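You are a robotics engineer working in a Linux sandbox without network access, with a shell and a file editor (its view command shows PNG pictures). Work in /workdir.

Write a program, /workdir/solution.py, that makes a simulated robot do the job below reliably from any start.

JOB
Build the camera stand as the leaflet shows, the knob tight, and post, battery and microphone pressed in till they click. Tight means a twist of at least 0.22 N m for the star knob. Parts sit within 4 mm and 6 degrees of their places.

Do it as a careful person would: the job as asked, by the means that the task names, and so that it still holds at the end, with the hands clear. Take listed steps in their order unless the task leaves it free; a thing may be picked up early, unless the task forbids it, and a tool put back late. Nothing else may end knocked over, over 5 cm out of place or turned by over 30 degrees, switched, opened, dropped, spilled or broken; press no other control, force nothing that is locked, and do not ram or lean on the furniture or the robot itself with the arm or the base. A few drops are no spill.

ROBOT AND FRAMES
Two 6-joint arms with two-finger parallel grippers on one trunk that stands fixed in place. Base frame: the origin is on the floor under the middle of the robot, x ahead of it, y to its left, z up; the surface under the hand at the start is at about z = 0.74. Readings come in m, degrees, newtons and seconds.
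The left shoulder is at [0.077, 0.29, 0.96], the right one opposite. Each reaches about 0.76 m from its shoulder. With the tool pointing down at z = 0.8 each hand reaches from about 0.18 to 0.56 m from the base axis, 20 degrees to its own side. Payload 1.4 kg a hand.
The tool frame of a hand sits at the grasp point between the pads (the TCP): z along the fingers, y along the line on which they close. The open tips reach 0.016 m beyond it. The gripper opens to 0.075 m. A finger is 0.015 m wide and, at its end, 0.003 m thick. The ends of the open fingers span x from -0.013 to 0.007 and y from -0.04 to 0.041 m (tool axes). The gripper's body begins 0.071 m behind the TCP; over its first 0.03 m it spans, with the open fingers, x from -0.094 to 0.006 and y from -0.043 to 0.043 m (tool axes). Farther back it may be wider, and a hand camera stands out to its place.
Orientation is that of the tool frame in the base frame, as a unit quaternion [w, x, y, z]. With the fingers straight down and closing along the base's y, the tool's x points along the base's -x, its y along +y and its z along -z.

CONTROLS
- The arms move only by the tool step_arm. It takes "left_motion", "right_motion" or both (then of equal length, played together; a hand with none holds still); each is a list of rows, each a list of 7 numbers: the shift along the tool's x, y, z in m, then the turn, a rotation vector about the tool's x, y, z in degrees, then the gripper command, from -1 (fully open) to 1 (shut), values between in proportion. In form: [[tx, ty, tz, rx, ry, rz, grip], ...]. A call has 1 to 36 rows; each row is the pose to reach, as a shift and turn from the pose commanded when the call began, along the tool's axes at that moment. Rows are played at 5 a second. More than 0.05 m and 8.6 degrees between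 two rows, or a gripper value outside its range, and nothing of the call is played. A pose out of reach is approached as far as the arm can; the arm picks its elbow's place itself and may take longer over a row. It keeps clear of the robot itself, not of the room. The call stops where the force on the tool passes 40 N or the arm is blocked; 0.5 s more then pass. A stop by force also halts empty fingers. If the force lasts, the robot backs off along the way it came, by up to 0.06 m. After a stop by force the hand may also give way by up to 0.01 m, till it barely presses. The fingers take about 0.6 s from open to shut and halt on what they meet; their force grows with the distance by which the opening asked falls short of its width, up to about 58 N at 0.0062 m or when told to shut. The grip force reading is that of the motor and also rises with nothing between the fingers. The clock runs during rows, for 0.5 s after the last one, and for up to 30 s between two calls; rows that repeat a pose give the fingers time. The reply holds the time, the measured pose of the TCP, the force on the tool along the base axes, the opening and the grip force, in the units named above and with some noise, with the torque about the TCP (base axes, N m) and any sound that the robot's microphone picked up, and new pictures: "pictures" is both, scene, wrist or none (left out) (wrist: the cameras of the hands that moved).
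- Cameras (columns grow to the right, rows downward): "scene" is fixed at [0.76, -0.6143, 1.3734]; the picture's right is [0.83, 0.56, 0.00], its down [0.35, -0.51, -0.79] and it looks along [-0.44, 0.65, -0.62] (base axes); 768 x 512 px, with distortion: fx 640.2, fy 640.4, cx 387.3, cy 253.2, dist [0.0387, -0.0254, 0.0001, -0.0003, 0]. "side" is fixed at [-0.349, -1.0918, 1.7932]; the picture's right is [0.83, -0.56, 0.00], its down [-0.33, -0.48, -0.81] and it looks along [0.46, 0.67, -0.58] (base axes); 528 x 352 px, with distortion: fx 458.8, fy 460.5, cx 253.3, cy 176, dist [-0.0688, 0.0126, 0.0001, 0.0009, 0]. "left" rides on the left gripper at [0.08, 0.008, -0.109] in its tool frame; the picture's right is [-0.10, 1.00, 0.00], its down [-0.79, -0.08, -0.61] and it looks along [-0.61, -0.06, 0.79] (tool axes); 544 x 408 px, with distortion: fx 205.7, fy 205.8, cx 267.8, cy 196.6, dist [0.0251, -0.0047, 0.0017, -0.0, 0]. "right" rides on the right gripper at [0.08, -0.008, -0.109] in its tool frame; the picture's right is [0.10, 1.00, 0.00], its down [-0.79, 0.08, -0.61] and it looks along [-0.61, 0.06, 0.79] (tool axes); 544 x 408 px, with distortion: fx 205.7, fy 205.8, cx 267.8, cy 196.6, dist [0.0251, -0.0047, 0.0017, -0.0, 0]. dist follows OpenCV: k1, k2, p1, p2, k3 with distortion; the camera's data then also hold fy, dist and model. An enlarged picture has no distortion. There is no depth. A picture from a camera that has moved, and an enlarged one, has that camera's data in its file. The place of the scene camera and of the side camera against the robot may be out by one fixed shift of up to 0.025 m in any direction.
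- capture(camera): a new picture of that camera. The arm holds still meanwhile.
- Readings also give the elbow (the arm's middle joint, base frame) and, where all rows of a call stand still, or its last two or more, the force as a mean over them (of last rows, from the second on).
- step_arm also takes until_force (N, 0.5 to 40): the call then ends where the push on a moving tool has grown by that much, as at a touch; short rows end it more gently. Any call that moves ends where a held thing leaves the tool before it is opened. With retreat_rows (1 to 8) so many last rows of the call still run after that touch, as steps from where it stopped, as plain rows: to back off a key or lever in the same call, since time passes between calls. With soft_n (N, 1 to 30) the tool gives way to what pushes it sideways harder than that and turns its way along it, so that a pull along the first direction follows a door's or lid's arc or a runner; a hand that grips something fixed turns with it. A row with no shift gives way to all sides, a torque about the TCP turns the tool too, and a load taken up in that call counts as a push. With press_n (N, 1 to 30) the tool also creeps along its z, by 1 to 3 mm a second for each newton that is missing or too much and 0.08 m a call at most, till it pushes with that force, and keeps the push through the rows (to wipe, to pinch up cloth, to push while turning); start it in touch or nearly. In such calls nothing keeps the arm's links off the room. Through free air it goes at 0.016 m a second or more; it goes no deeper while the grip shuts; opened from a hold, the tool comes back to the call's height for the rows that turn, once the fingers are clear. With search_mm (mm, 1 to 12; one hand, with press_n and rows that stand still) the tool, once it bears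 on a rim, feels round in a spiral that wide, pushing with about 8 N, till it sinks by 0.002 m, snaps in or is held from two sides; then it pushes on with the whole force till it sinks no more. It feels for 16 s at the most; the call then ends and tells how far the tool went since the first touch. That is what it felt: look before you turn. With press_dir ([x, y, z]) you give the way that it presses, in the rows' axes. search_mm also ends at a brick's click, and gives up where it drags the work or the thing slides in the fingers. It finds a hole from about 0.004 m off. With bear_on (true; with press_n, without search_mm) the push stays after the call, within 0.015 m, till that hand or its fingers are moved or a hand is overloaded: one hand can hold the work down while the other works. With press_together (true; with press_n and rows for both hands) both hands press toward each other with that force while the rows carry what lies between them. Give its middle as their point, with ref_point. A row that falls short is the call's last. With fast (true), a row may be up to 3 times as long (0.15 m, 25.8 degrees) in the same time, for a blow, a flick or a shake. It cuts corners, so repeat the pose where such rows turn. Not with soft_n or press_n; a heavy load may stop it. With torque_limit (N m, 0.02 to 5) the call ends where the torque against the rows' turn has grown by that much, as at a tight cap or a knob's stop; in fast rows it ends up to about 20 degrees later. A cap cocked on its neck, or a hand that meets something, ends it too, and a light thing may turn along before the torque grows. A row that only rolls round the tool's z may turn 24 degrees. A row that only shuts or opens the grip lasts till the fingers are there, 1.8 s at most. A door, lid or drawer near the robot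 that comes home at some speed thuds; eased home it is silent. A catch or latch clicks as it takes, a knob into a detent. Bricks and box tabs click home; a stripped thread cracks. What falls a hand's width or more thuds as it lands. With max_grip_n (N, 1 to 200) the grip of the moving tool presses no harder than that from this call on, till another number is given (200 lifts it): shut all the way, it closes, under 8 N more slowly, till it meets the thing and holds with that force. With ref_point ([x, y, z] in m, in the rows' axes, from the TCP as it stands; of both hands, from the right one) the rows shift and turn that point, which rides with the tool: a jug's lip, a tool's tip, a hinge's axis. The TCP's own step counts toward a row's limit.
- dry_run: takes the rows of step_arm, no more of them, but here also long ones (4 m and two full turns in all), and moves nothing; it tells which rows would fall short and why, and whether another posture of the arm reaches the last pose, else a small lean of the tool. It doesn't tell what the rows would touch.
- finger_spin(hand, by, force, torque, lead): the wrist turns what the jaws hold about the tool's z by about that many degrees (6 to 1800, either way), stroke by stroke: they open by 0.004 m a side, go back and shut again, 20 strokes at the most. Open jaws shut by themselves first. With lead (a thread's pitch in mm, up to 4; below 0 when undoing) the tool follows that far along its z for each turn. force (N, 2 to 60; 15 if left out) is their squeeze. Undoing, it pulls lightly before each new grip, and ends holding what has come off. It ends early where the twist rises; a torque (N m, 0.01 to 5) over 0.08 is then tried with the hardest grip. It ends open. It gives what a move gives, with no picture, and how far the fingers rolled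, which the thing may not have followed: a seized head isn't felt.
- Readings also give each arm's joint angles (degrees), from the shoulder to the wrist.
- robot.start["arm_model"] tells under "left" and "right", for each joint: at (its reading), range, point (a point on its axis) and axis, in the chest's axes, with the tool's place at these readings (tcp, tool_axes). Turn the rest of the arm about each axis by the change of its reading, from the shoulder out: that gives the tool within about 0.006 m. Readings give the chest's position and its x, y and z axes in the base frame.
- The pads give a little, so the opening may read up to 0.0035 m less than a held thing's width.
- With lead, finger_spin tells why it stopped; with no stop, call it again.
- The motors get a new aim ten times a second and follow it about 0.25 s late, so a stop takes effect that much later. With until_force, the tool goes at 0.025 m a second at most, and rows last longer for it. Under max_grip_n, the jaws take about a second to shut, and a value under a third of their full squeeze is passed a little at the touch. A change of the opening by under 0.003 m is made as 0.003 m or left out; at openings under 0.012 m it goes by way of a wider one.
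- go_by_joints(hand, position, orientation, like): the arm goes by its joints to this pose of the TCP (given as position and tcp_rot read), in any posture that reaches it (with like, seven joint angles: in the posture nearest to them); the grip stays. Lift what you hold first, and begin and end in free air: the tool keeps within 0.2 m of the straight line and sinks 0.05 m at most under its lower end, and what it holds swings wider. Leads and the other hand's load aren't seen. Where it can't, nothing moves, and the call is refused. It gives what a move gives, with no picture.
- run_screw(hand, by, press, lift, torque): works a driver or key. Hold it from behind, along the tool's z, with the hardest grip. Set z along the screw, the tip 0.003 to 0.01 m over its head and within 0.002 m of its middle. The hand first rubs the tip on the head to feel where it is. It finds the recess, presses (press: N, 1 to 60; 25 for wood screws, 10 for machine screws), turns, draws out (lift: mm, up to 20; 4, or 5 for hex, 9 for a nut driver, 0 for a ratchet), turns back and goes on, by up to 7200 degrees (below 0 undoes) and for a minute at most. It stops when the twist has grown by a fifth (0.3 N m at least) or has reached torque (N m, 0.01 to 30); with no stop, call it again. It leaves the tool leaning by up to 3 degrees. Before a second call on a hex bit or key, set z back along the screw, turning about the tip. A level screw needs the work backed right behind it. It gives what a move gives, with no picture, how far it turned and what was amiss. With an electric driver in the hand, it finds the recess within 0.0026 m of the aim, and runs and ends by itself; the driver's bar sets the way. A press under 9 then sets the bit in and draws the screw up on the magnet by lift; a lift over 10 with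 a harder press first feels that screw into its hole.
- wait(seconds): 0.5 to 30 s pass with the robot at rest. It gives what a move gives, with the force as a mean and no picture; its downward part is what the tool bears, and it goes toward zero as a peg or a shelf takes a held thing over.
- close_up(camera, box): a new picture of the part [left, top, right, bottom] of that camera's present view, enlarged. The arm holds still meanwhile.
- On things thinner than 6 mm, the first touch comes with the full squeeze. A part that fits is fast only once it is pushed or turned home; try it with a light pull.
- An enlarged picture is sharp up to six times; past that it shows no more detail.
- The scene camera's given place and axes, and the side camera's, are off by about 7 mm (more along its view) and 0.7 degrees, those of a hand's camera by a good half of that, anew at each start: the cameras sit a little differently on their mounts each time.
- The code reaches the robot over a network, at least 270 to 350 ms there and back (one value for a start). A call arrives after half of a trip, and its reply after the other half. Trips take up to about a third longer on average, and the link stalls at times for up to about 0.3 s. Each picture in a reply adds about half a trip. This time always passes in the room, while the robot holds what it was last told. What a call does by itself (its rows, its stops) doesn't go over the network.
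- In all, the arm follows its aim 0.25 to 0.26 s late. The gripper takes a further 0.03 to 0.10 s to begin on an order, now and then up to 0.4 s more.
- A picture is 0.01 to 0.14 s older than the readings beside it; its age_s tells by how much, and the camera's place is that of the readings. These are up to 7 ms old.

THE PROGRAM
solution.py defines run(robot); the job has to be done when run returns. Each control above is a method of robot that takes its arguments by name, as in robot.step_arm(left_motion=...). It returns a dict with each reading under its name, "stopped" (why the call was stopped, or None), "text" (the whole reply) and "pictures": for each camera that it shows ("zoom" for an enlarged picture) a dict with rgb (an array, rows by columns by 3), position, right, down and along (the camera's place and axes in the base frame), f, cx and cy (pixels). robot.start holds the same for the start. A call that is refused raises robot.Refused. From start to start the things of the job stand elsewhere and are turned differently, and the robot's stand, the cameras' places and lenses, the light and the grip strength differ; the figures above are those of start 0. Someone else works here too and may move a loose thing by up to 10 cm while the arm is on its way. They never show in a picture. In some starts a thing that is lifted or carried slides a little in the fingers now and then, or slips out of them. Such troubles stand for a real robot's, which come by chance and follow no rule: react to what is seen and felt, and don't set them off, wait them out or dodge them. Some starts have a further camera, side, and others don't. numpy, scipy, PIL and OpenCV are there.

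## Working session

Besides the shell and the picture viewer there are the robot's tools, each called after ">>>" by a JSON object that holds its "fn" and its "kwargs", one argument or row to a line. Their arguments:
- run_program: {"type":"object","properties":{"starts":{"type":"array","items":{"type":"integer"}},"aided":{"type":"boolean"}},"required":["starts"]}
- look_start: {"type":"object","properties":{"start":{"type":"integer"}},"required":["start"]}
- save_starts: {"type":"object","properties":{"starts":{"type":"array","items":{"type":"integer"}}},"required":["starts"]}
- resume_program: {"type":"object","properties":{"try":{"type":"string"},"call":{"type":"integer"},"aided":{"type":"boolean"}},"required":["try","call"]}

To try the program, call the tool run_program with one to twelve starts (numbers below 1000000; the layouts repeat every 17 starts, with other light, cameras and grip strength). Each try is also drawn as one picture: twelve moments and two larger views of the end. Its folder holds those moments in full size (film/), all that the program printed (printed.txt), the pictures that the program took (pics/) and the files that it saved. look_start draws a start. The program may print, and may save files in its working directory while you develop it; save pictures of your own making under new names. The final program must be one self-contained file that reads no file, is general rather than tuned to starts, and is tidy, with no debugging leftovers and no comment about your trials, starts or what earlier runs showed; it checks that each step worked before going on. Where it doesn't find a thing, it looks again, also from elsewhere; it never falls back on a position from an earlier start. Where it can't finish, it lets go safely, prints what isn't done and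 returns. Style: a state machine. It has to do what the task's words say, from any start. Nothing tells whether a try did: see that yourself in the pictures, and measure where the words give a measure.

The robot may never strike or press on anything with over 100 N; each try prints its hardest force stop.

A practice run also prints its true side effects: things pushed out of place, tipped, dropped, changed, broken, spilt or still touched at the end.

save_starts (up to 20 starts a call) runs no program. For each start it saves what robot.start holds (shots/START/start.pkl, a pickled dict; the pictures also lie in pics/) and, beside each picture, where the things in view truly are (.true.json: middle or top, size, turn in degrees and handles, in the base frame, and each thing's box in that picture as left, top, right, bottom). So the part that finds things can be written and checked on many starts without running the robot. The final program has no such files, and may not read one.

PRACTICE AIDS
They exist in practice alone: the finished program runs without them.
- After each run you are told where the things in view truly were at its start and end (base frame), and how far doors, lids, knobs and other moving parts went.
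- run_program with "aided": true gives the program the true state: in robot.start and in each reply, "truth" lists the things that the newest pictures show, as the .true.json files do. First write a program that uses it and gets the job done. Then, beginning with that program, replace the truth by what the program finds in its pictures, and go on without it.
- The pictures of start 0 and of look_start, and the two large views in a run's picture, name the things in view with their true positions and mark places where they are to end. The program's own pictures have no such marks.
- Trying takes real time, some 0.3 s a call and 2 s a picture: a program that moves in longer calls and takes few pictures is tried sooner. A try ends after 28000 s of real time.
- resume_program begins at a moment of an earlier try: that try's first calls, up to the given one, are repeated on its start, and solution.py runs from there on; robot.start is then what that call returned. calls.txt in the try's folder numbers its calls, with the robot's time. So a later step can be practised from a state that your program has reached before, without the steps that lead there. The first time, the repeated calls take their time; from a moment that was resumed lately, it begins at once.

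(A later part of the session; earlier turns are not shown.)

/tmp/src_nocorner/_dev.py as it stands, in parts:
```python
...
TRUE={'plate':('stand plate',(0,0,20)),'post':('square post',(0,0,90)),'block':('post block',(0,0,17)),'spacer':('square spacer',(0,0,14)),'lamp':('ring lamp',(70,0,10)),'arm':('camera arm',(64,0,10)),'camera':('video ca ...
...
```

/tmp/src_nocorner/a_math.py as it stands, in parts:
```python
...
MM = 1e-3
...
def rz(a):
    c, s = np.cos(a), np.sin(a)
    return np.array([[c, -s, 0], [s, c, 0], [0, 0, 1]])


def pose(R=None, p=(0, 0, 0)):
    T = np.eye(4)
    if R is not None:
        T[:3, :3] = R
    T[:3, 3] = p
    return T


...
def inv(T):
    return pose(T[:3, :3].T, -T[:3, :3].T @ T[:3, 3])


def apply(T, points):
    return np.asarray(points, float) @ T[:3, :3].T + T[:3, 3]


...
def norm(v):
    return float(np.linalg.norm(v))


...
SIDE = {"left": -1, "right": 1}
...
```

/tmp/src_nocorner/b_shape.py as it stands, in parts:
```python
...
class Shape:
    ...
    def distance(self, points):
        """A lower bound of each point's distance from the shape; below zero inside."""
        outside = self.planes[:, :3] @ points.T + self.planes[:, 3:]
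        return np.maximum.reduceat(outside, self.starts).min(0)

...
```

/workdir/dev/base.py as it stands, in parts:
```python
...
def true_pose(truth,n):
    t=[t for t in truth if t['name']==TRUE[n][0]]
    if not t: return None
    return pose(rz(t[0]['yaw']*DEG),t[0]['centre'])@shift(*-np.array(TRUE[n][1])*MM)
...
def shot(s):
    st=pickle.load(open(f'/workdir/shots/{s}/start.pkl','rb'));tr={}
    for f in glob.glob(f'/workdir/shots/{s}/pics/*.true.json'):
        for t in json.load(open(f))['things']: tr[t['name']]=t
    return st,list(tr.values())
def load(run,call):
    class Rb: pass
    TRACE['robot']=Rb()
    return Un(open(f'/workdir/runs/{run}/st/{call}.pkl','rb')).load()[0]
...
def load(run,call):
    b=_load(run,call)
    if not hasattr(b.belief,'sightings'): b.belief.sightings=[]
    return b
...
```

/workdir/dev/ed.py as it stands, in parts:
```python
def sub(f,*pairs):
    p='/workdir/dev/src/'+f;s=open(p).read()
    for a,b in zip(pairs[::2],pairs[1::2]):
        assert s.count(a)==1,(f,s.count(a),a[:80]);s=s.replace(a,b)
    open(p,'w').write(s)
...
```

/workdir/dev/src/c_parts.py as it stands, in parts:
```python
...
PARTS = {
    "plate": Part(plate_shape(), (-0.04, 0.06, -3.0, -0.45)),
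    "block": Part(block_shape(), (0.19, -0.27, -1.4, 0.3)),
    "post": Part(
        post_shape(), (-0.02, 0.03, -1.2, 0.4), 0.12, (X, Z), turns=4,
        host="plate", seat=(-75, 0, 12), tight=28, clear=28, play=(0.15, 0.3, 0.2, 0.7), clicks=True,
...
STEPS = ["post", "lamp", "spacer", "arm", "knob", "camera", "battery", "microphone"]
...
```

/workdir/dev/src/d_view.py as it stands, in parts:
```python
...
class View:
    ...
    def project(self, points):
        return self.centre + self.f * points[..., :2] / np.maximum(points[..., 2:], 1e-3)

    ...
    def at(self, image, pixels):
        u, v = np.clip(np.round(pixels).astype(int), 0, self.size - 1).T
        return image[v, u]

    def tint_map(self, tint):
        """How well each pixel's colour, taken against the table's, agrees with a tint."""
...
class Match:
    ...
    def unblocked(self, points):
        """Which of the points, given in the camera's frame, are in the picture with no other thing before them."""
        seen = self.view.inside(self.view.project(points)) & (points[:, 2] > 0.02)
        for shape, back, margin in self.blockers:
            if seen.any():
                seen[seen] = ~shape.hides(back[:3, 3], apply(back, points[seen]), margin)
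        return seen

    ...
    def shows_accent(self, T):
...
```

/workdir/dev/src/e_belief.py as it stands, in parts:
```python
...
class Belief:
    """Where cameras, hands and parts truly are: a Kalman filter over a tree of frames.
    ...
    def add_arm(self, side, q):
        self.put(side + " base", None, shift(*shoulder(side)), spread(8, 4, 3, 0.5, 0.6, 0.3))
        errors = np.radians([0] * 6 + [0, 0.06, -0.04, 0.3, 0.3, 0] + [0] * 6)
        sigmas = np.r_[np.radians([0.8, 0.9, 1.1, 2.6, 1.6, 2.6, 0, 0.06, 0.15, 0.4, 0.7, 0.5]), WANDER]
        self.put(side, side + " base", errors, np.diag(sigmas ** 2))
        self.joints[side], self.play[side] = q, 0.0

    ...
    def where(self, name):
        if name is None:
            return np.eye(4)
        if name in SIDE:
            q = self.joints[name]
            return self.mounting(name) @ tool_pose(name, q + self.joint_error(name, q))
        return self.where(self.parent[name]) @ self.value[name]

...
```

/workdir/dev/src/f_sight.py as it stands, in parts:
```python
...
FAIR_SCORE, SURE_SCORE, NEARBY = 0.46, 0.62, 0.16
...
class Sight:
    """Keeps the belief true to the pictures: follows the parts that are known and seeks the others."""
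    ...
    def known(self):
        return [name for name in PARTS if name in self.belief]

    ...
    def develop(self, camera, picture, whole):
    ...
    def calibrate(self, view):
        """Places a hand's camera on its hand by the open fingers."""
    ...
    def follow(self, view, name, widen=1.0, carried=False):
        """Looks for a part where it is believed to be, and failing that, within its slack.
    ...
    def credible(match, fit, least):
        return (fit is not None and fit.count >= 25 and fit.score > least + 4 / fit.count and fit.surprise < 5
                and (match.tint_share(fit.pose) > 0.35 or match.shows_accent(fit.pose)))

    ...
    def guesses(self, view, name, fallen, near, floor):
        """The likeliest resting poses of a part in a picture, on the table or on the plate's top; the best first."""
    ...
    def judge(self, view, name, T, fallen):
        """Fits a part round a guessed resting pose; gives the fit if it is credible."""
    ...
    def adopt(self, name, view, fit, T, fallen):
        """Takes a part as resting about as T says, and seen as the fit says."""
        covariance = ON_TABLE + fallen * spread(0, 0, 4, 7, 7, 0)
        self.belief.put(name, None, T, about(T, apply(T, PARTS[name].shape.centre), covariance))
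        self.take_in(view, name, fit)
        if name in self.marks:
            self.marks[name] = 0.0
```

View /workdir/view/v.png

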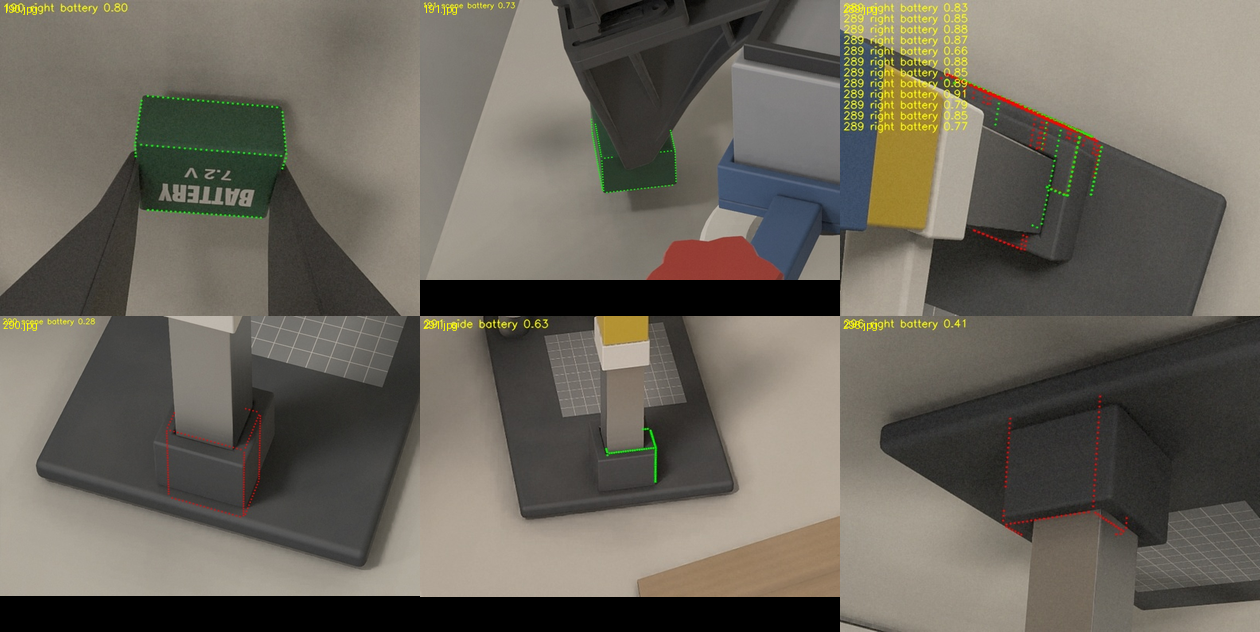

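```bash
cd /workdir/dev; grep -n "def tint_share" -A32 src/d_view.py; cat src/f_sight.py
```

```text
130:    def tint_share(self, T):
131-        """How much of the shape's picture has the thing's colour."""
132-        points = apply(T, self.shape.inner)
133-        pixels = self.view.project(points[self.unblocked(points)])
134-        return float(self.view.at(self.view.tint_map(self.tint), pixels).mean()) if len(pixels) > 3 else 1.0
135-
136-    def shows_accent(self, T):
137-        if self.accent is None:
138-            return False
139-        spots, tint = self.accent
140-        points = apply(T, spots)
141-        pixels = self.view.project(points[self.unblocked(points)])
142-        near = cv2.dilate(self.view.tint_map(tint), np.ones((3, 3)))
143-        return len(pixels) > 1 and self.view.at(near, pixels).mean() > 0.4
144-
145-    def samples(self, T, most=500):
146-        """The edge points in sight, their pixels and normals, and which are outlines."""
147-        points, along, is_outline, seen = self.shape.contour(inv(T)[:3, 3])
148-        self.possible = max(int(seen.sum()), 1)
149-        placed = apply(T, points)
150-        pixels = self.view.project(placed)
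151-        seen[seen] = self.unblocked(placed[seen])
152-        self.in_sight = int(seen.sum())
153-        keep = np.flatnonzero(seen)
154-        if len(keep) > most:
155-            keep = keep[np.linspace(0, len(keep) - 1, most).astype(int)]
156-        ahead = self.view.project(placed[keep] + 1e-4 * along[keep] @ T[:3, :3].T)
157-        normals = unit(ahead - pixels[keep])[:, ::-1] * [1, -1]
158-        return points[keep], pixels[keep], normals, is_outline[keep]
159-
160-    def slopes(self, T, points, normals):
161-        """Pixels along each normal per unit of the shape's twist."""
162-        placed = apply(T, points)


# ------------------------------------------------------------------- sight

SIDE_MOUNTS = {side: pose(Rotation.from_matrix([[0.097 * s, -0.7871, -0.6091], [0.9953, 0.0767 * s, 0.0594 * s],
                                                [0, -0.612, 0.7909]]).as_matrix(), (0.08, -0.008 * s, -0.109))
               for side, s in SIDE.items()}
ON_TABLE = spread(300, 300, 0.3, 0.1, 0.1, 30)
FADING = {"scene": spread(0.08, 0.08, 0.16, 0, 0, 0), "side": spread(2, 2, 4, 0, 0, 0)}
FAIR_SCORE, SURE_SCORE, NEARBY = 0.46, 0.62, 0.16
MARK_CONTRAST, SURE_MARK = 0.47, 1.0
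SLIDES, CONTRADICTION = np.array([6, 13, 20, 27]) * MM, 18
WORK_AREA = np.array([(x, y, TABLE) for x in np.arange(0.2, 0.8, 0.06) for y in np.arange(-0.42, 0.5, 0.06)])


def along_link(a, b):
    z = unit(b - a)
    x = unit(np.cross(z, (0.1, 1, 0.01)))
    return pose(np.array([x, np.cross(z, x), z]).T, a)


class Sight:
    """Keeps the belief true to the pictures: follows the parts that are known and seeks the others."""

    def __init__(self, robot, belief, openings):
        self.robot, self.belief, self.openings = robot, belief, openings
        self.lenses, self.whites, self.frames = {}, {}, {}
        self.marks = {name: 0.0 for name, part in PARTS.items() if part.mark is not None}
        for camera, picture in robot.start["pictures"].items():
            view = self.lenses[camera] = View(picture)
            if camera in SIDE:
                self.frames[camera] = camera + " eye"
                belief.put(camera + " eye", camera, SIDE_MOUNTS[camera], spread(3.5, 3.5, 6, 0.4, 0.4, 0.4))
            else:
                self.frames[camera] = camera
                belief.put(camera, None, view.stated_pose, spread(14, 14, 18, 0.6, 0.6, 0.6))

    def known(self):
        return [name for name in PARTS if name in self.belief]

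    def snap(self, camera, points=None, border=0.02):
        """A new picture: the whole view, or enlarged round these points. None if they are out of view."""
        if points is None:
            return self.develop(camera, self.robot.capture(camera=camera)["pictures"][camera], True)
        lens = self.lenses[camera]
        placed = apply(inv(self.belief.where(self.frames[camera])), points)
        placed = placed[(placed[:, 2] > 0.03) & lens.inside(lens.project(placed), -20)]
        if not len(placed):
            return None
        pixels, margin = lens.project(placed), lens.f * border / np.median(placed[:, 2])
        low, high = pixels.min(0) - margin, pixels.max(0) + margin
        half = lens.size / 2 * np.clip(((high - low) / lens.size).max(), 1 / 6, 0.95)
        middle = np.clip((low + high) / 2, half, lens.size - half)
        box = [int(round(v)) for v in np.r_[middle - half, middle + half]]
        return self.develop(camera, self.robot.close_up(camera=camera, box=box)["pictures"]["zoom"], False)

    def develop(self, camera, picture, whole):
        view = View(picture)
        view.camera, view.frame = camera, self.frames[camera]
        if camera in FADING:
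            self.belief.loosen(camera, FADING[camera])
        if whole or camera not in self.whites:
            points = apply(inv(self.belief.where(view.frame)), WORK_AREA[np.abs(WORK_AREA[:, 0] - 0.44) < 0.2])
            seen = Match(view, None, self.blockers(view.frame)).unblocked(points)
            colours = view.at(view.colours, view.project(points[seen]))
            if len(colours) > 15:
                colours = colours[np.argsort(colours.sum(1))]
                self.whites[camera] = np.median(colours[len(colours) // 2:len(colours) * 9 // 10], 0)
        view.white = self.whites.get(camera, np.percentile(view.colours[::8, ::8], 75, (0, 1)))
        return view

    def blockers(self, frame, but=None):
        """Whatever may stand before a thing: its shape, the camera's pose in it, and a margin."""
        belief, things = self.belief, []
        for side in SIDE:
            tool, mounting = belief.where(side), belief.mounting(side)
            things += [(FINGERS[s], tool @ shift(y=s * self.openings[side] / 2), 1.5 * MM) for s in (-1, 1)]
            things.append((HAND, tool, 4 * MM))
            if frame != side + " eye":
                joints = apply(mounting, chain(side, belief.joints[side])[1])
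                stalk = apply(tool, [(-0.015, 0, -0.113), (0.09, 0, -0.115)])
                things += [(shape, along_link(a, b), 0.0) for shape, a, b in (
                    (LINK, joints[1], joints[2]), (LINK, joints[2], joints[3]), (WRIST, joints[3], joints[4]),
                    (STALK, *stalk))]
        things += [(PARTS[name].shape, belief.where(name), 0.8 * MM) for name in self.known() if name != but]
        eye = belief.where(frame)
        return [(shape, inv(T) @ eye, margin) for shape, T, margin in things]

    def matcher(self, view, name):
        part = PARTS[name]
        return Match(view, part.shape, self.blockers(view.frame, name), part.tint, part.accent)

    def take_in(self, view, name, fit):
        sighting = view.frame, name, *fit.measurement()
        self.belief.observe(*sighting)
        if fit.score > SURE_SCORE:
            self.belief.sightings.append(sighting)

    def calibrate(self, view):
        """Places a hand's camera on its hand by the open fingers."""
        expected, covariance = self.belief.doubt(view.frame, view.camera)
        fit = Match(view, OPEN_FINGERS).locate(expected, covariance)
        trace("fingers", view.camera, fit and round(fit.score, 2))  #dev
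        if fit is None or fit.score < 0.5:
            return False
        fit.information = np.linalg.inv(np.linalg.inv(fit.information) + spread(0.25, 0.15, 0.3, 0.4, 0.4, 0.4))
        fit.pull = np.zeros(6)
        self.take_in(view, view.camera, fit)
        return True

    def slack(self, name):
        """What may have shifted unseen, and how: a held part between the pads, or the foot of a pile on the table."""
        root = self.belief.root(name)
        if root in SIDE:
            A = adjoint(self.belief.between(name, root)[0])
            return name, A @ spread(4, 0.1, 4, 0.3, 6, 0.3) @ A.T
        T = self.belief.where(root)
        return root, about(T, apply(T, PARTS[root].shape.centre), spread(5, 5, 0.05, 0.05, 0.05, 4))

    def follow(self, view, name, widen=1.0, carried=False):
        """Looks for a part where it is believed to be, and failing that, within its slack.

        True if it is there, False if it should be in sight but is not, None if the picture cannot tell.
        """
        match = self.matcher(view, name)
        expected, covariance = self.belief.doubt(view.frame, name)
        match.samples(expected)
        if match.in_sight < 28:
            return None
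        well_seen = match.in_sight > (0.25 if self.belief.parent[name] == view.camera else 0.5) * match.possible
        covariance = 2 * covariance + spread(*SETTLED)
        fit = match.locate(expected, covariance)
        good = self.credible(match, fit, 0.42)
        moved = None
        if carried and fit and self.belief.parent[name] in SIDE:
            moved = self.catch_slide(match, name, expected, covariance, fit)
        if widen and not moved and not (good and fit.score > 0.52 and fit.surprise < 3.2):
            least = 0 if fit is None else fit.score + (0.12 if good and fit.surprise < 3.2 else -0.1)
            moved = self.catch_shift(match, name, expected, covariance, least, widen)
        if moved:
            fit, good = moved, True
        trace_fit(self, view, name, match, fit, expected, good, None)  #dev
        if not good:
            return False if well_seen else None
        self.belief.loosen(name, spread(*SETTLED))
        self.take_in(view, name, fit)
        return True

    def catch_shift(self, match, name, expected, covariance, least, widen):
        """A fit within the part's slack that scores more than `least`, unless other cameras have just gainsaid it."""
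        belief, (loose, slack) = self.belief, self.slack(name)
        A = widen * adjoint(belief.between(name, loose)[0])
        fit = match.locate(expected, covariance + A @ slack @ A.T)
        if not (self.credible(match, fit, 0.5) and fit.share_seen > 0.25 and fit.score > least):
            return None
        before = belief.snapshot()
        belief.reconsider(loose, widen ** 2 * slack)
        trace("  shifted", name, loose, match.view.camera, "gate %.1f" % belief.surprise(match.view.frame, name, *fit.measurement()), "least %.2f wide %.2f" % (least, fit.score))  #dev
        if belief.surprise(match.view.frame, name, *fit.measurement()) < CONTRADICTION:
            return fit
        belief.restore(before)
        return None

    def catch_slide(self, match, name, expected, covariance, fit):
        """A fit that betters this one, with a held part lower down between the pads: long edges hide such a slide."""
        belief = self.belief
        down, across = -belief.where(name)[2, :3], belief.value[name][1, :3]
        down = np.r_[unit(down - (down @ across) * across), 0, 0, 0]
        leeway = np.outer(down, down) * (2.5 * MM) ** 2
        fits = [match.locate(expected @ twist(slide * down), covariance + leeway) for slide in SLIDES]
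        best = max((f for f in fits if self.credible(match, f, 0.5) and f.count > 0.8 * fit.count),
                   key=lambda f: f.score, default=fit)
        slide = untwist(inv(expected) @ best.pose) @ down
        if best.score < fit.score + (0.05 if name == "post" else 0.12) or slide < 4 * MM:
            return None
        trace("  slid", match.view.camera, name, round(fit.score, 2), round(best.score, 2), round(slide * 1e3, 1))  #dev
        belief.value[name] = belief.value[name] @ twist(slide * down)
        belief.loosen(name, leeway + self.slack(name)[1] / 4)
        return best

    def misses(self, view, name):
        """Whether a part should be in plain sight in a picture, and does not show there."""
        match = self.matcher(view, name)
        expected, covariance = self.belief.doubt(view.frame, name)
        match.samples(expected)
        return (match.in_sight > 0.6 * match.possible
                and not self.credible(match, match.locate(expected, 2 * covariance + spread(*SETTLED)), 0.35))

    @staticmethod
    def credible(match, fit, least):
        return (fit is not None and fit.count >= 25 and fit.score > least + 4 / fit.count and fit.surprise < 5
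                and (match.tint_share(fit.pose) > 0.35 or match.shows_accent(fit.pose)))

    def read_mark(self, camera, name):
        """Tells the marked face of a part from the plain one opposite, and turns the belief round if need be."""
        part = PARTS[name]
        view = self.in_sight(camera, name) > 0.3 and self.snap(camera, self.corners(name))
        if not (view and self.follow(view, name)):
            return
        reverse = part.flip if len(part.likenesses) > len(part.turns) else part.turns[1]
        middle, width, height = part.mark
        face = middle + list(product(np.linspace(-1, 1, 15), np.linspace(-1, 1, 9))) @ np.array([width, height])
        match, T = self.matcher(view, name), self.belief.between(view.frame, name)[0]
        for sign, S in ((1, T), (-1, T @ reverse)):
            points = apply(S, face)
            facing = -unit(points.mean(0)) @ S[:3, :3] @ unit(np.cross(width, height))
            pixels = view.project(points[match.unblocked(points)])
            if facing > 0.25 and len(pixels) > 0.6 * len(face) and np.ptp(pixels, axis=0).min() > 14:
                low, high = np.percentile(view.at(view.colours, pixels).mean(1), (8, 92))
                self.marks[name] += sign * facing * np.clip((high - low - MARK_CONTRAST) / 0.25, -1, 1)
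                trace("mark", name, sign, round(high - low, 2), round(self.marks[name], 2), camera, round(facing, 2))  #dev
        if self.marks[name] < 0:
            self.belief.relabel(name, reverse)
            self.marks[name] *= -1

    def corners(self, name):
        return apply(self.belief.where(name), PARTS[name].shape.corners)

    def in_sight(self, camera, name):
        """The share of a part's edges that a camera can see now."""
        frame = self.frames[camera]
        match = Match(self.lenses[camera], PARTS[name].shape, self.blockers(frame, name))
        match.samples(self.belief.between(frame, name)[0])
        return match.in_sight / match.possible

    def look(self, camera, names, points=None, border=0.02, widen=1.0, carried=False):
        """Takes an enlarged picture of some points (or of the first part) and follows the parts in it."""
        if self.in_sight(camera, names[0]) < 0.12:
            return dict.fromkeys(names)
        view = self.snap(camera, self.corners(names[0]) if points is None else points, border)
        return {name: view and self.follow(view, name, widen, carried) for name in names if name in self.belief}

    def confirm(self, name, cameras, enough=1, **options):
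        """Looks at a part with one camera after another, till enough of them have seen it; answers as follow does."""
        results = []
        for camera in cameras:
            if camera in self.frames and results.count(True) < enough:
                results.append(self.look(camera, [name], **options)[name])
        return True if True in results else False if False in results else None

    def overview(self, camera):
        """A whole picture, with the largest known parts followed in it."""
        view = self.snap(camera)
        for name in ("plate", "block"):
            if name in self.belief:
                self.follow(view, name)
        return view

    def seek(self, view, name, fallen=False, near=None, strict=False):
        """Seeks a part in a whole picture, and makes sure of it in an enlarged one and with other cameras.

        It lies as it was laid out, or (fallen) in any pose, and perhaps on the plate or leaning on something.
        """
        part, belief, guesses = PARTS[name], self.belief, []
        for floor in [0.0] + [PLATE_TOP] * (fallen and name in STEPS and "plate" in belief):
            guesses += self.guesses(view, name, fallen, near, floor)
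        guesses += [T @ pose(rz(np.pi)) for T in guesses if name not in STEPS]
        tries, best = self.ranked(view, name, guesses, fallen), None
        for fit, T in tries[:2 + (len(tries) > 2 and tries[2][0] is not None)]:
            if best is None or (fit and best[1].score < SURE_SCORE):
                close = self.snap(view.camera, apply(T, part.shape.corners), 0.035)
                fit, T = self.ranked(close, name, [T], fallen)[0] if close else (None, T)
                if fit and fallen:
                    fit, T = self.ranked(close, name, [T] + part.tumbled(T), fallen)[0]
                if fit and fit.score > (best[1].score if best else FAIR_SCORE):
                    best = close, fit, T
        if best is None:
            return False
        before, verdicts, score = belief.snapshot(), [], best[1].score
        self.adopt(name, *best, fallen)
        for camera in self.frames:
            if camera != view.camera and True not in verdicts:
                verdicts.append(self.look(camera, [name], border=0.03, widen=0)[name])
        trace("verdicts", name, round(score, 2), verdicts, "up", belief.where(name)[2, :3])  #dev
        score += 0.2 - 0.08 * verdicts.count(False) if True in verdicts else -0.15 * verdicts.count(False)
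        if score < (SURE_SCORE if strict else FAIR_SCORE):
            belief.restore(before)
        return name in belief

    def ranked(self, view, name, guesses, fallen):
        """For each guess its fit (None if that is not credible) and its bettered resting pose; the best first."""
        eye, fits = self.belief.where(view.frame), [self.judge(view, name, T, fallen) for T in guesses]
        tries = [(fit, PARTS[name].laid(T, eye @ fit.pose) if fit else T) for fit, T in zip(fits, guesses)]
        return sorted(tries, key=lambda t: -t[0].score if t[0] else 0)

    def guesses(self, view, name, fallen, near, floor):
        """The likeliest resting poses of a part in a picture, on the table or on the plate's top; the best first."""
        part, eye = PARTS[name], self.belief.where(view.frame)
        flat, results = Overhead(view, eye, self.blockers(view.frame, name), floor), []
        allowed = np.ones(flat.open.shape, bool) if near is None else np.linalg.norm(flat.GRID - near, axis=2) < NEARBY
        if floor:
            allowed &= (np.abs(apply(inv(self.belief.where("plate")), flat.GRID)[..., :2]) < (0.11, 0.08)).all(2)
        for rest in part.rests if fallen else part.rests[:1]:
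            merits, yaws = flat.merits(part, rest)
            merits[~allowed] = 0
            for _ in range(4):
                v, u = np.unravel_index(merits.argmax(), merits.shape)
                results.append((merits[v, u], pose(rz(yaws[v, u]), flat.GRID[v, u] + floor * Z) @ rest))
                cv2.circle(merits, (int(u), int(v)), 7, 0, -1)
        results.sort(key=lambda r: -r[0])
        trace("guesses", view.camera, name, floor, [(round(float(m), 2), (T[:2, 3] * 1e3).round().tolist()) for m, T in results[:4]])  #dev
        results = [T for merit, T in results if merit > max(0.6 * results[0][0], 0.1)]
        if fallen and near is not None and name in self.belief.lost:
            T = part.dropped(self.belief.where(name), TABLE + floor)
            if np.any(allowed & (np.linalg.norm(flat.GRID - near, axis=2) < flat.CELL)):
                results.insert(0, T)
        return [T for T in results if self.free(name, T, 0.3 if fallen else 0.1)][:4 + fallen]

    def free(self, name, T, overlap):
        """Whether a part could be there without more than this share of it running through another."""
        points = apply(T, PARTS[name].shape.inner)
        return all((PARTS[thing].shape.distance(apply(inv(self.belief.where(thing)), points)) < -MM).mean() < overlap
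                   for thing in self.known() if thing != name and self.belief.root(thing) != name)

    def judge(self, view, name, T, fallen):
        """Fits a part round a guessed resting pose; gives the fit if it is credible."""
        match, eye = self.matcher(view, name), self.belief.where(view.frame)
        leeway = spread(7, 7, 4, 7, 7, 10) if fallen else spread(4, 4, 0.3, 0.3, 0.3, 6)
        covariance = (about(T, apply(T, PARTS[name].shape.centre), leeway)
                      + adjoint(inv(T)) @ self.belief.doubt(view.frame, None)[1] @ adjoint(inv(T)).T)
        fit = match.locate(inv(eye) @ T, covariance)
        good = (self.credible(match, fit, 0.4) and fit.share_seen > 0.45
                and (match.accent is None or match.shows_accent(fit.pose)))
        trace_fit(self, view, name, match, fit, inv(eye) @ T, good, "judge")  #dev
        return fit if good else None

    def adopt(self, name, view, fit, T, fallen):
        """Takes a part as resting about as T says, and seen as the fit says."""
        covariance = ON_TABLE + fallen * spread(0, 0, 4, 7, 7, 0)
        self.belief.put(name, None, T, about(T, apply(T, PARTS[name].shape.centre), covariance))
        self.take_in(view, name, fit)
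        if name in self.marks:
            self.marks[name] = 0.0
```

```bash
cd /workdir/dev; cat base.py; ls ../runs/037_start140/st | sort -n | tail -12; cat > z6.py <<'E'
from base import *
import glob
b=load('037_start140',563)
T=b.belief.where('battery');print(T.round(3))
pts=apply(T,PARTS['battery'].shape.inner);print(len(pts))
for t in b.sight.known():
    if t!='battery': print(t,(PARTS[t].shape.distance(apply(inv(b.belief.where(t)),pts))<-MM).mean())
E
python3 z6.py
```

```text
import sys,glob,pickle,time,os
for f in sorted(glob.glob('/workdir/dev/src/*.py')): exec(compile(open(f).read(),f,'exec'))
np.set_printoptions(precision=2,suppress=True,linewidth=200)
sys.path.insert(0,'/workdir');from tile import tile
def true_pose(truth,n):
    t=[t for t in truth if t['name']==TRUE[n][0]]
    if not t: return None
    return pose(rz(t[0]['yaw']*DEG),t[0]['centre'])@shift(*-np.array(TRUE[n][1])*MM)
def overlay(view,m,T,gamma=0.7,im=None):
    if im is None: im=np.ascontiguousarray((255*(view.rgb/255.)**gamma).astype(np.uint8))
    _,px,n,o=m.samples(T,3000)
    for p,k in zip(px,o): cv2.circle(im,tuple(np.round(p*16).astype(int)),14,(0,255,0) if k else (0,255,255),-1,cv2.LINE_AA,4)
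    return im
def mount0(h):
    s=SIDE[h];R=np.array([[0.097*s,0.9953,0],[-0.7871,0.0767*s,-0.612],[-0.6091,0.0594*s,0.7909]]).T;u,_,v=np.linalg.svd(R);return pose(u@v,[0.08,-0.008*s,-0.109])
def plot(x,y,w=300,h=200,label=''):
    im=np.full((h,w,3),255,np.uint8);x=np.array(x,float);y=np.array(y,float)
    u=10+(x-x.min())/(np.ptp(x)+1e-9)*(w-20);v=h-14-(y-y.min())/(np.ptp(y)+1e-9)*(h-34)
    P=np.c_[u,v].round().astype(np.int32);cv2.polylines(im,[P],False,(120,120,255),1,cv2.LINE_AA)
    for p in P: cv2.circle(im,tuple(map(int,p)),2,(0,0,0),-1)
    cv2.putText(im,f'{label} y {y.min():.2f}..{y.max():.2f} x {np.ptp(x):.2f}',(25,12),0,.4,(200,0,0),1,cv2.LINE_AA);cv2.rectangle(im,(0,0),(w-1,h-1),(0,0,0))
    return im
import json
def shot(s):
    st=pickle.load(open(f'/workdir/shots/{s}/start.pkl','rb'));tr={}
    for f in glob.glob(f'/workdir/shots/{s}/pics/*.true.json'):
        for t in json.load(open(f))['things']: tr[t['name']]=t
    return st,list(tr.values())
def load(run,call):
    class Rb: pass
    TRACE['robot']=Rb()
    return Un(open(f'/workdir/runs/{run}/st/{call}.pkl','rb')).load()[0]
_load=load
def load(run,call):
    b=_load(run,call)
    if not hasattr(b.belief,'sightings'): b.belief.sightings=[]
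    return b
_load2=load
def load(run,call):
    b=_load2(run,call);fix_old(b);return b
412.pkl
416.pkl
430.pkl
443.pkl
448.pkl
563.pkl
576.pkl
579.pkl
716.pkl
719.pkl
857.pkl
860.pkl
[[ 0.02  0.98  0.22  0.39]
 [ 0.05 -0.22  0.97 -0.27]
 [ 1.   -0.01 -0.05  0.77]
 [ 0.    0.    0.    1.  ]]
8
plate 0.125
block 0.0
post 0.25
lamp 0.0
spacer 0.0
arm 0.0
knob 0.0
camera 0.0
microphone 0.0
```

```bash
cd /workdir/dev; grep -n "def at" -A10 src/d_view.py; grep -n "def tint_map" -A16 src/d_view.py; grep -n "def project" -A8 src/d_view.py; grep -n "tint_share" src/*.py; head -40 harness.py; ls ../shots | wc -l; nproc; cat ed.py
```

```text
62:    def at(self, image, pixels):
63-        u, v = np.clip(np.round(pixels).astype(int), 0, self.size - 1).T
64-        return image[v, u]
65-
66-    def tint_map(self, tint):
67-        """How well each pixel's colour, taken against the table's, agrees with a tint."""
68-        if tint not in self.tint_maps:
69-            red, green, blue = np.moveaxis(self.colours - self.white, 2, 0)
70-            bright = (red + green + blue) / 3
71-            off = np.hypot(red - green - tint[0], blue - green - tint[1]) / (0.1 + 0.4 * np.hypot(*tint[:2]))
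72-            within = np.clip(np.minimum(bright - tint[2], tint[3] - bright) / 0.2 + 0.5, 0, 1)
66:    def tint_map(self, tint):
67-        """How well each pixel's colour, taken against the table's, agrees with a tint."""
68-        if tint not in self.tint_maps:
69-            red, green, blue = np.moveaxis(self.colours - self.white, 2, 0)
70-            bright = (red + green + blue) / 3
71-            off = np.hypot(red - green - tint[0], blue - green - tint[1]) / (0.1 + 0.4 * np.hypot(*tint[:2]))
72-            within = np.clip(np.minimum(bright - tint[2], tint[3] - bright) / 0.2 + 0.5, 0, 1)
73-            self.tint_maps[tint] = (within / (1 + off ** 6)).astype(np.float32)
74-        return self.tint_maps[tint]
75-
76-    def image(self, level):
77-        """The picture at half the size per level."""
78-        while len(self.images) <= level:
79-            self.images.append(cv2.pyrDown(self.images[-1]))
80-        return self.images[level]
81-
82-    def gradient(self, level):
53:    def project(self, points):
54-        return self.centre + self.f * points[..., :2] / np.maximum(points[..., 2:], 1e-3)
55-
56-    def ray(self, pixel):
57-        return np.r_[(np.asarray(pixel, float) - self.centre) / self.f, 1.0]
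58-
59-    def inside(self, pixels, border=3):
60-        return ((pixels > border) & (pixels < self.size - 1 - border)).all(-1)
61-
src/_dev.py:13:    trace('  fit',view.id,view.camera,name,'OK ' if good else 'BAD','s%.2f n%d seen%.2f sur%.1f tint%.2f c%.2f'%(fit.score,fit.count,fit.share_seen,fit.surprise,match.tint_share(fit.pose),match.shows_accent(fit.pose)),(d*1e3).round(1),(r/DEG).round(1),'' if slack is None else 'slack' if not isinstance(slack,str) else slack)
src/d_view.py:130:    def tint_share(self, T):
src/f_sight.py:192:                and (match.tint_share(fit.pose) > 0.35 or match.shows_accent(fit.pose)))
import pickle,time,os,sys
from kin import *
np.set_printoptions(precision=2,suppress=True,linewidth=200)
class Cam:
    def __init__(s,p):
        s.T=pose(np.array([p['right'],p['down'],p['along']]).T,p['position'])
        u,_,v=np.linalg.svd(s.T[:3,:3]);s.T[:3,:3]=u@v
        s.K=np.array([[p['f'],0,p['cx']],[0,p.get('fy',p['f']),p['cy']],[0,0,1]])
        s.dist=np.array(p.get('dist',np.zeros(5)),float);s.h,s.w=p['rgb'].shape[:2]
    def proj(s,P):
        Q=app(inv(s.T),np.atleast_2d(P))
        return cv2.projectPoints(Q,np.zeros(3),np.zeros(3),s.K,s.dist)[0][:,0]
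    def box(s,P,r,minzoom=None):
        c=s.proj(P)[0];d=app(inv(s.T),P)[2];k=s.K[0,0]*r/d
        hh=max(k,s.h/12);hw=hh*s.w/s.h
        hh=min(hh,s.h/2);hw=min(hw,s.w/2)
        c=np.clip(c,[hw,hh],[s.w-hw,s.h-hh])
        return [int(round(v)) for v in (c[0]-hw,c[1]-hh,c[0]+hw,c[1]+hh)]
class Dev:
    def __init__(s,robot):
        s.robot=robot;s.C={h:read_pose(robot.start,h) for h in SIDE};s.g={h:-1 for h in SIDE};s.r=robot.start;s.log=[]
        s.f=open('log.txt','w');s.t0=time.time();s.keep('start',robot.start)
    def p(s,*a): print(*a,file=s.f,flush=True)
    def keep(s,tag,r):
        s.log.append((tag,{h:c.copy() for h,c in s.C.items()},r));return r
    def save(s):
        s.p('real',time.time()-s.t0,s.t0);pickle.dump(s.log,open('log.pkl','wb'))
    def rows(s,h,T,g,n=None,step=0.045,astep=8):
        D=inv(s.C[h])@T;v=rotvec(D);n=n or int(max(1,np.ceil(np.linalg.norm(D[:3,3])/step),np.ceil(np.degrees(np.linalg.norm(v))/astep)))
        return [[*map(float,D[:3,3]*k/n),*map(float,np.degrees(v)*k/n),float(g)] for k in range(1,n+1)]
    def go(s,h,T,tag='',g=None,hold=0,pictures='none',n=None,**kw):
        if g is not None: s.g[h]=g
        rows=s.rows(h,T,s.g[h],n);rows+=[rows[-1]]*hold
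        s.r=r=s.robot.step_arm(**{h+'_motion':rows},pictures=pictures,**kw);s.C[h]=read_pose(r,h) if r['stopped'] else T.copy()
        s.show(h,tag);return s.keep(tag,r)
    def show(s,h,tag):
        r=s.r;T=read_pose(r,h)
        s.p(tag,h,r['time_s'],'p',T[:3,3]*1e3,'err',(T[:3,3]-s.C[h][:3,3])*1e3,np.degrees(rotvec(T@inv(s.C[h]))),'F',r[h+'_ft_force'],r[h+'_ft_torque'],'w',r[h+'_grip_width'],r[h+'_grasp_force'],r['stopped'],
          [l for l in r['text'].split('\n') if not l.startswith(('left_','right_','chest','time_s')) and 'joints allow' not in l])
    def zoom(s,cam,box,tag):
51
2
def sub(f,*pairs):
    p='/workdir/dev/src/'+f;s=open(p).read()
    for a,b in zip(pairs[::2],pairs[1::2]):
        assert s.count(a)==1,(f,s.count(a),a[:80]);s=s.replace(a,b)
    open(p,'w').write(s)
def between(f,a,b,new):
    p='/workdir/dev/src/'+f;s=open(p).read();assert s.count(a)==1,(f,s.count(a),a);i=s.index(a);j=s.index(b,i) if b else len(s)
    open(p,'w').write(s[:i]+new+s[j:])
```

```bash
cd /workdir/dev; cat > /tmp/e.py <<'E'
from ed import *
sub('d_view.py','''    def tint_share(self, T):
        """How much of the shape's picture has the thing's colour."""
        points = apply(T, self.shape.inner)
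        pixels = self.view.project(points[self.unblocked(points)])
        return float(self.view.at(self.view.tint_map(self.tint), pixels).mean()) if len(pixels) > 3 else 1.0
''','''    def tints(self, T):
        """For each of the shape's inner points that is in sight, how well the picture has the thing's colour there."""
        points = apply(T, self.shape.inner)
        return self.view.at(self.view.tint_map(self.tint), self.view.project(points[self.unblocked(points)]))

    def tint_share(self, T):
        tints = self.tints(T)
        return float(tints.mean()) if len(tints) > 3 else 1.0
''')
sub('f_sight.py','''                and (match.accent is None or match.shows_accent(fit.pose)))
''','''                and (match.shows_accent(fit.pose) if match.accent else np.any(match.tints(fit.pose) > 0.35)))
''')
E
PYTHONPATH=. python3 /tmp/e.py; grep -n "accent" src/c_*.py | head; cat z5.py | head -40; grep -l "survey\|shot(" *.py | tr '\n' ' '
```

```text
119:    accent: some points of another colour, and its tint.
123:                 tight=0.0, clear=0.0, play=(0.3, 0.4, 1.5, 1.0), clicks=False, mark=None, accent=None):
129:        self.accent = accent and (np.array(accent[0]) * MM, accent[1])
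217:        accent=([(0, 0, 4), (0, 0, 8), (0, 0, 12), (0, 0, 15)], (0.22, -0.57, -1.9, 0.6))),
from z1 import *
import io
class End(Exception): pass
def replay(run,call,nstates=1):
    b=load(run,call);r=Replay(run,call);b.sight.robot=r
    calls=[l.split() for l in open(f'/workdir/runs/{run}/calls.txt')]
    kinds={int(c[0]):c[3] for c in calls};times={int(c[0]):float(c[1]) for c in calls}
    M=pickle.load(open(f'/workdir/runs/{run}/moves.pkl','rb'))
    def play(side,postures,**o):
        if kinds.get(r.n+1)!='step_arm': raise End
        while kinds.get(r.n+1)=='step_arm':
            r.n+=1;m=min(M,key=lambda m:abs(m[0]-times[r.n]));b.belief.note_joints(m[1],m[3]);b.hands.aims[m[1]]=m[4]
    b.hands.play=play
    cams=[]
    return b,r
if __name__=='__main__':
  for run in sys.argv[1:]:
    log=open(f'/workdir/runs/{run}/log.txt').read()
    for st,name,call in states(run,('align',)):
        seg=log.split(f'== align {name} call {call}\n')[1].split('==')[0]
        if 'shifted' not in seg: continue
        try: b,r=replay(run,call)
        except Exception as e: continue
        TRACE['file']=f=io.StringIO();TRACE['pics']=False
        try: b.align()
        except (End,KeyError,Mishap): pass
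        for l in f.getvalue().split('\n'):
            if 'shifted' in l: print(run,call,l,flush=True)
base.py c1.py e1.py f1.py f2.py f3.py f4.py f5.py final_030.py p1.py pk.py u8.py v1.py 
```

```bash
cd /workdir/dev; cat v1.py | head -50; echo ----; cat f5.py | head -40; echo ---; cat z1.py | head -30; grep -h "judge" ../runs/03[3-7]*/log.txt | grep "OK " | grep -c "tint1.00";  grep -h "judge" ../runs/03[3-7]*/log.txt | grep -c "OK "
```

```text
from base import *
class R: pass
ims=[]
for s,cam in ((21,'scene'),(26,'scene'),(24,'scene'),(31,'scene')):
    st,tr=shot(s);rb=R();rb.start=st;b=Belief()
    for h in SIDE: b.add_arm(h,np.radians(np.delete(st[h+'_joint angles'],2)))
    S=Sight(rb,b,{h:.075 for h in SIDE});V={c:S.develop(c,p,True) for c,p in st['pictures'].items()}
    for h in SIDE: S.calibrate(V[h])
    for m in ('plate','lamp','arm','camera'):
        for c in('scene','left','right'):
            if m in b: S.follow(V[c],m);continue
            g=S.guesses(V[c],m,PARTS[m].rests[:1]);F=[(S.judge(V[c],m,T),T) for T in g];F=[f for f in F if f[0]]
            if F: f,T=max(F,key=lambda a:a[0].score);S.adopt(V[c],m,T,f)
    v=V[cam];im=cv2.resize(np.ascontiguousarray((255*(v.rgb/255.)**.5).astype(np.uint8)),None,fx=2,fy=2,interpolation=cv2.INTER_CUBIC);E=inv(b.where(cam));px=[]
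    for h in SIDE:
        B=np.vstack([placed_balls(b.where(h),HAND_BALLS),link_balls(apply(b.mounting(h),chain(h,b.joints[h]+b.joint_error(h,b.joints[h]))[1]))])
        for x in B[B[:,3]>.012]:
            p=apply(E,x[:3]);u=v.project(p)*2;cv2.circle(im,tuple(map(int,u)),int(2*v.f*x[3]/p[2]),(0,255,0) if h=='left' else (255,60,60),1,cv2.LINE_AA)
        px.append(v.project(apply(E@b.where(h),(-.03,0,-.12)))*2)
    c=np.mean(px,0).astype(int);x0=int(np.clip(c[0]-380,0,im.shape[1]-760));y0=int(np.clip(c[1]-250,0,im.shape[0]-500));ims.append(im[y0:y0+500,x0:x0+760])
cv2.imwrite('../view/v.png',np.vstack([np.hstack(ims[:2]),np.hstack(ims[2:])])[:,:,::-1])
----
from base import *
class R: pass
for s in map(int,sys.argv[1].split(',')):
    st,tr=shot(s);rb=R();rb.start=st;b=Belief()
    for h in SIDE: b.add_arm(h,np.radians(np.delete(st[h+'_joint angles'],2)))
    S=Sight(rb,b,{h:.075 for h in SIDE});V={c:S.develop(c,p,True) for c,p in st['pictures'].items()};line=f'{s} '
    for h in SIDE: S.calibrate(V[h])
    for m in ('plate','block'):
        W=true_pose(tr,m)
        for c in ('scene','left','right'):
            if m in b: S.follow(V[c],m);continue
            g=S.guesses(V[c],m,PARTS[m].rests[:1]);g+=[T@pose(rz(np.pi)) for T in g if m=='block'];F=[(S.judge(V[c],m,T),T) for T in g];F=sorted([f for f in F if f[0]],key=lambda a:-a[0].score)
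            if F:
                f,T=F[0];S.adopt(V[c],m,T,f);line+=f' {m} {c} '+' '.join('%.2f'%f.score for f,_ in F[:2])
        if m in b and W is not None: line+=' err %.0f %.0f'%(norm(b.where(m)[:3,3]-W[:3,3])*1e3,angle_of(inv(W)@b.where(m))/DEG)
    print(line,flush=True)
---
from base import *
from PIL import Image
import re
class Replay:
    def __init__(s,run,n):
        s.run,s.n=run,n
        calls=[int(l.split()[0]) for l in open(f'/workdir/runs/{run}/calls.txt') if l.split()[-1] in('close_up','capture')]
        files=sorted((f for f in glob.glob(f'/workdir/runs/{run}/pics/*.png') if '/000_' not in f),key=lambda f:int(os.path.basename(f).split('_')[0]))
        s.files=dict(zip(calls,files));s.ok=len(calls)==len(files)
    def pic(s):
        s.n+=1
        f=[s.files[s.n]]
        p=json.load(open(f[0][:-4]+'.json'));p['rgb']=np.array(Image.open(f[0]).convert('RGB'));return p
    def close_up(s,camera,box): return {'pictures':{'zoom':s.pic()}}
    def capture(s,camera): return {'pictures':{camera:s.pic()}}
def states(run,which):
    for l in open(f'/workdir/runs/{run}/log.txt'):
        m=re.match(r'(\d+) == (\w+) (\w+) call (\d+)',l)
        if m and m[2] in which: yield m[2],m[3],int(m[4])
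def looks(run,call):
    """cameras of the first pictures after this call"""
    out=[];on=False;ids=[]
    for l in open(f'/workdir/runs/{run}/log.txt'):
        if re.match(rf'\d+ == carry \w+ call {call}\b',l): on=True;continue
        if on:
            m=re.match(r'\d+ +fit (\d+) (\w+) (\w+)',l)
            if m and m[1] not in ids: ids.append(m[1]);out.append(m[2])
            if ' plan ' in l or '==' in l: break
    return out
if __name__=='__main__':
134
728
```

```bash
cd /workdir/dev; cat > z7.py <<'E'
from base import *
class R: pass
stats={'both':0,'lost_true':0,'lost_false':0}
for s in sys.argv[1].split(','):
    st,tr=shot(s);rb=R();rb.start=st;b=Belief()
    for h in SIDE: b.add_arm(h,np.radians(np.delete(st[h+'_joint angles'],2)))
    S=Sight(rb,b,{h:.075 for h in SIDE});V={c:S.develop(c,p,True) for c,p in st['pictures'].items()}
    for h in SIDE: S.calibrate(V[h])
    last={}
    def trace_fit(sight,view,name,match,fit,expected,good,slack):
        last['old']=slack=='judge' and S.credible(match,fit,0.4) and fit.share_seen>0.45 and (match.accent is None or match.shows_accent(fit.pose));last['fit']=fit
    for m in PARTS:
        W=true_pose(tr,m)
        for c in ('scene','left','right'):
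            if m in b: S.follow(V[c],m);continue
            g=S.guesses(V[c],m,False,None,0.0);g+=[T@pose(rz(np.pi)) for T in g if m not in STEPS];F=[]
            for T in g:
                f=S.judge(V[c],m,T,False)
                if f: F.append((f,T));stats['both']+=1
                elif last['old']:
                    mid=np.array(TRUE[m][1])*MM
                    e=norm(apply(T,mid)-apply(W,mid)) if W is not None else 9
                    stats['lost_true' if e<0.035 else 'lost_false']+=1;print(s,m,c,'rejected now; off',round(e*1e3),'score',round(last['fit'].score,2),flush=True)
            if F:
                f,T=max(F,key=lambda a:a[0].score)
                if f.score>FAIR_SCORE: S.adopt(V[c],m,T,f,False)
print(stats)
E
L=$(ls ../shots | sort -n); A=$(echo "$L" | awk 'NR%2' | head -12 | paste -sd,); B=$(echo "$L" | awk 'NR%2==0' | head -12| paste -sd,); export OMP_NUM_THREADS=1 OPENBLAS_NUM_THREADS=1; (timeout 500 python3 z7.py $A > o1.txt 2>&1 &  timeout 500 python3 z7.py $B > o2.txt 2>&1; wait); cat o1.txt o2.txt
```

```text
Traceback (most recent call last):
  File "/workdir/dev/z7.py", line 20, in <module>
    elif last['old']:
         ~~~~^^^^^^^
KeyError: 'old'
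Traceback (most recent call last):
  File "/workdir/dev/z7.py", line 20, in <module>
    elif last['old']:
         ~~~~^^^^^^^
KeyError: 'old'
```

```bash
cd /workdir/dev; sed -i 's/^    for m in PARTS:/    import base;base.trace_fit=trace_fit\n    for m in PARTS:/' z7.py
L=$(ls ../shots | sort -n); A=$(echo "$L" | awk 'NR%2' | head -14 | paste -sd,); B=$(echo "$L" | awk 'NR%2==0' | head -14| paste -sd,); export OMP_NUM_THREADS=1 OPENBLAS_NUM_THREADS=1; (timeout 500 python3 z7.py $A > o1.txt 2>&1 &  timeout 500 python3 z7.py $B > o2.txt 2>&1; wait); cat o1.txt o2.txt
```

```text
Traceback (most recent call last):
  File "/workdir/dev/z7.py", line 27, in <module>
    if f.score>FAIR_SCORE: S.adopt(V[c],m,T,f,False)
                           ~~~~~~~^^^^^^^^^^^^^^^^^^
  File "/workdir/dev/src/f_sight.py", line 330, in adopt
    self.belief.put(name, None, T, about(T, apply(T, PARTS[name].shape.centre), covariance))
                                                     ~~~~~^^^^^^
KeyError: <base.View object at 0x7f4cea5d1940>
Traceback (most recent call last):
  File "/workdir/dev/z7.py", line 27, in <module>
    if f.score>FAIR_SCORE: S.adopt(V[c],m,T,f,False)
                           ~~~~~~~^^^^^^^^^^^^^^^^^^
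  File "/workdir/dev/src/f_sight.py", line 330, in adopt
    self.belief.put(name, None, T, about(T, apply(T, PARTS[name].shape.centre), covariance))
                                                     ~~~~~^^^^^^
KeyError: <base.View object at 0x7fd3737d5940>
```

```bash
cd /workdir/dev; sed -i 's/S.adopt(V\[c\],m,T,f,False)/S.adopt(m,V[c],f,T,False)/' z7.py
L=$(ls ../shots | sort -n); A=$(echo "$L" | awk 'NR%2' | head -14 | paste -sd,); B=$(echo "$L" | awk 'NR%2==0' | head -14| paste -sd,); export OMP_NUM_THREADS=1 OPENBLAS_NUM_THREADS=1; (timeout 500 python3 z7.py $A > o1.txt 2>&1 &  timeout 500 python3 z7.py $B > o2.txt 2>&1; wait); cat o1.txt o2.txt
```

```text
{'both': 183, 'lost_true': 0, 'lost_false': 0}
{'both': 190, 'lost_true': 0, 'lost_false': 0}
```

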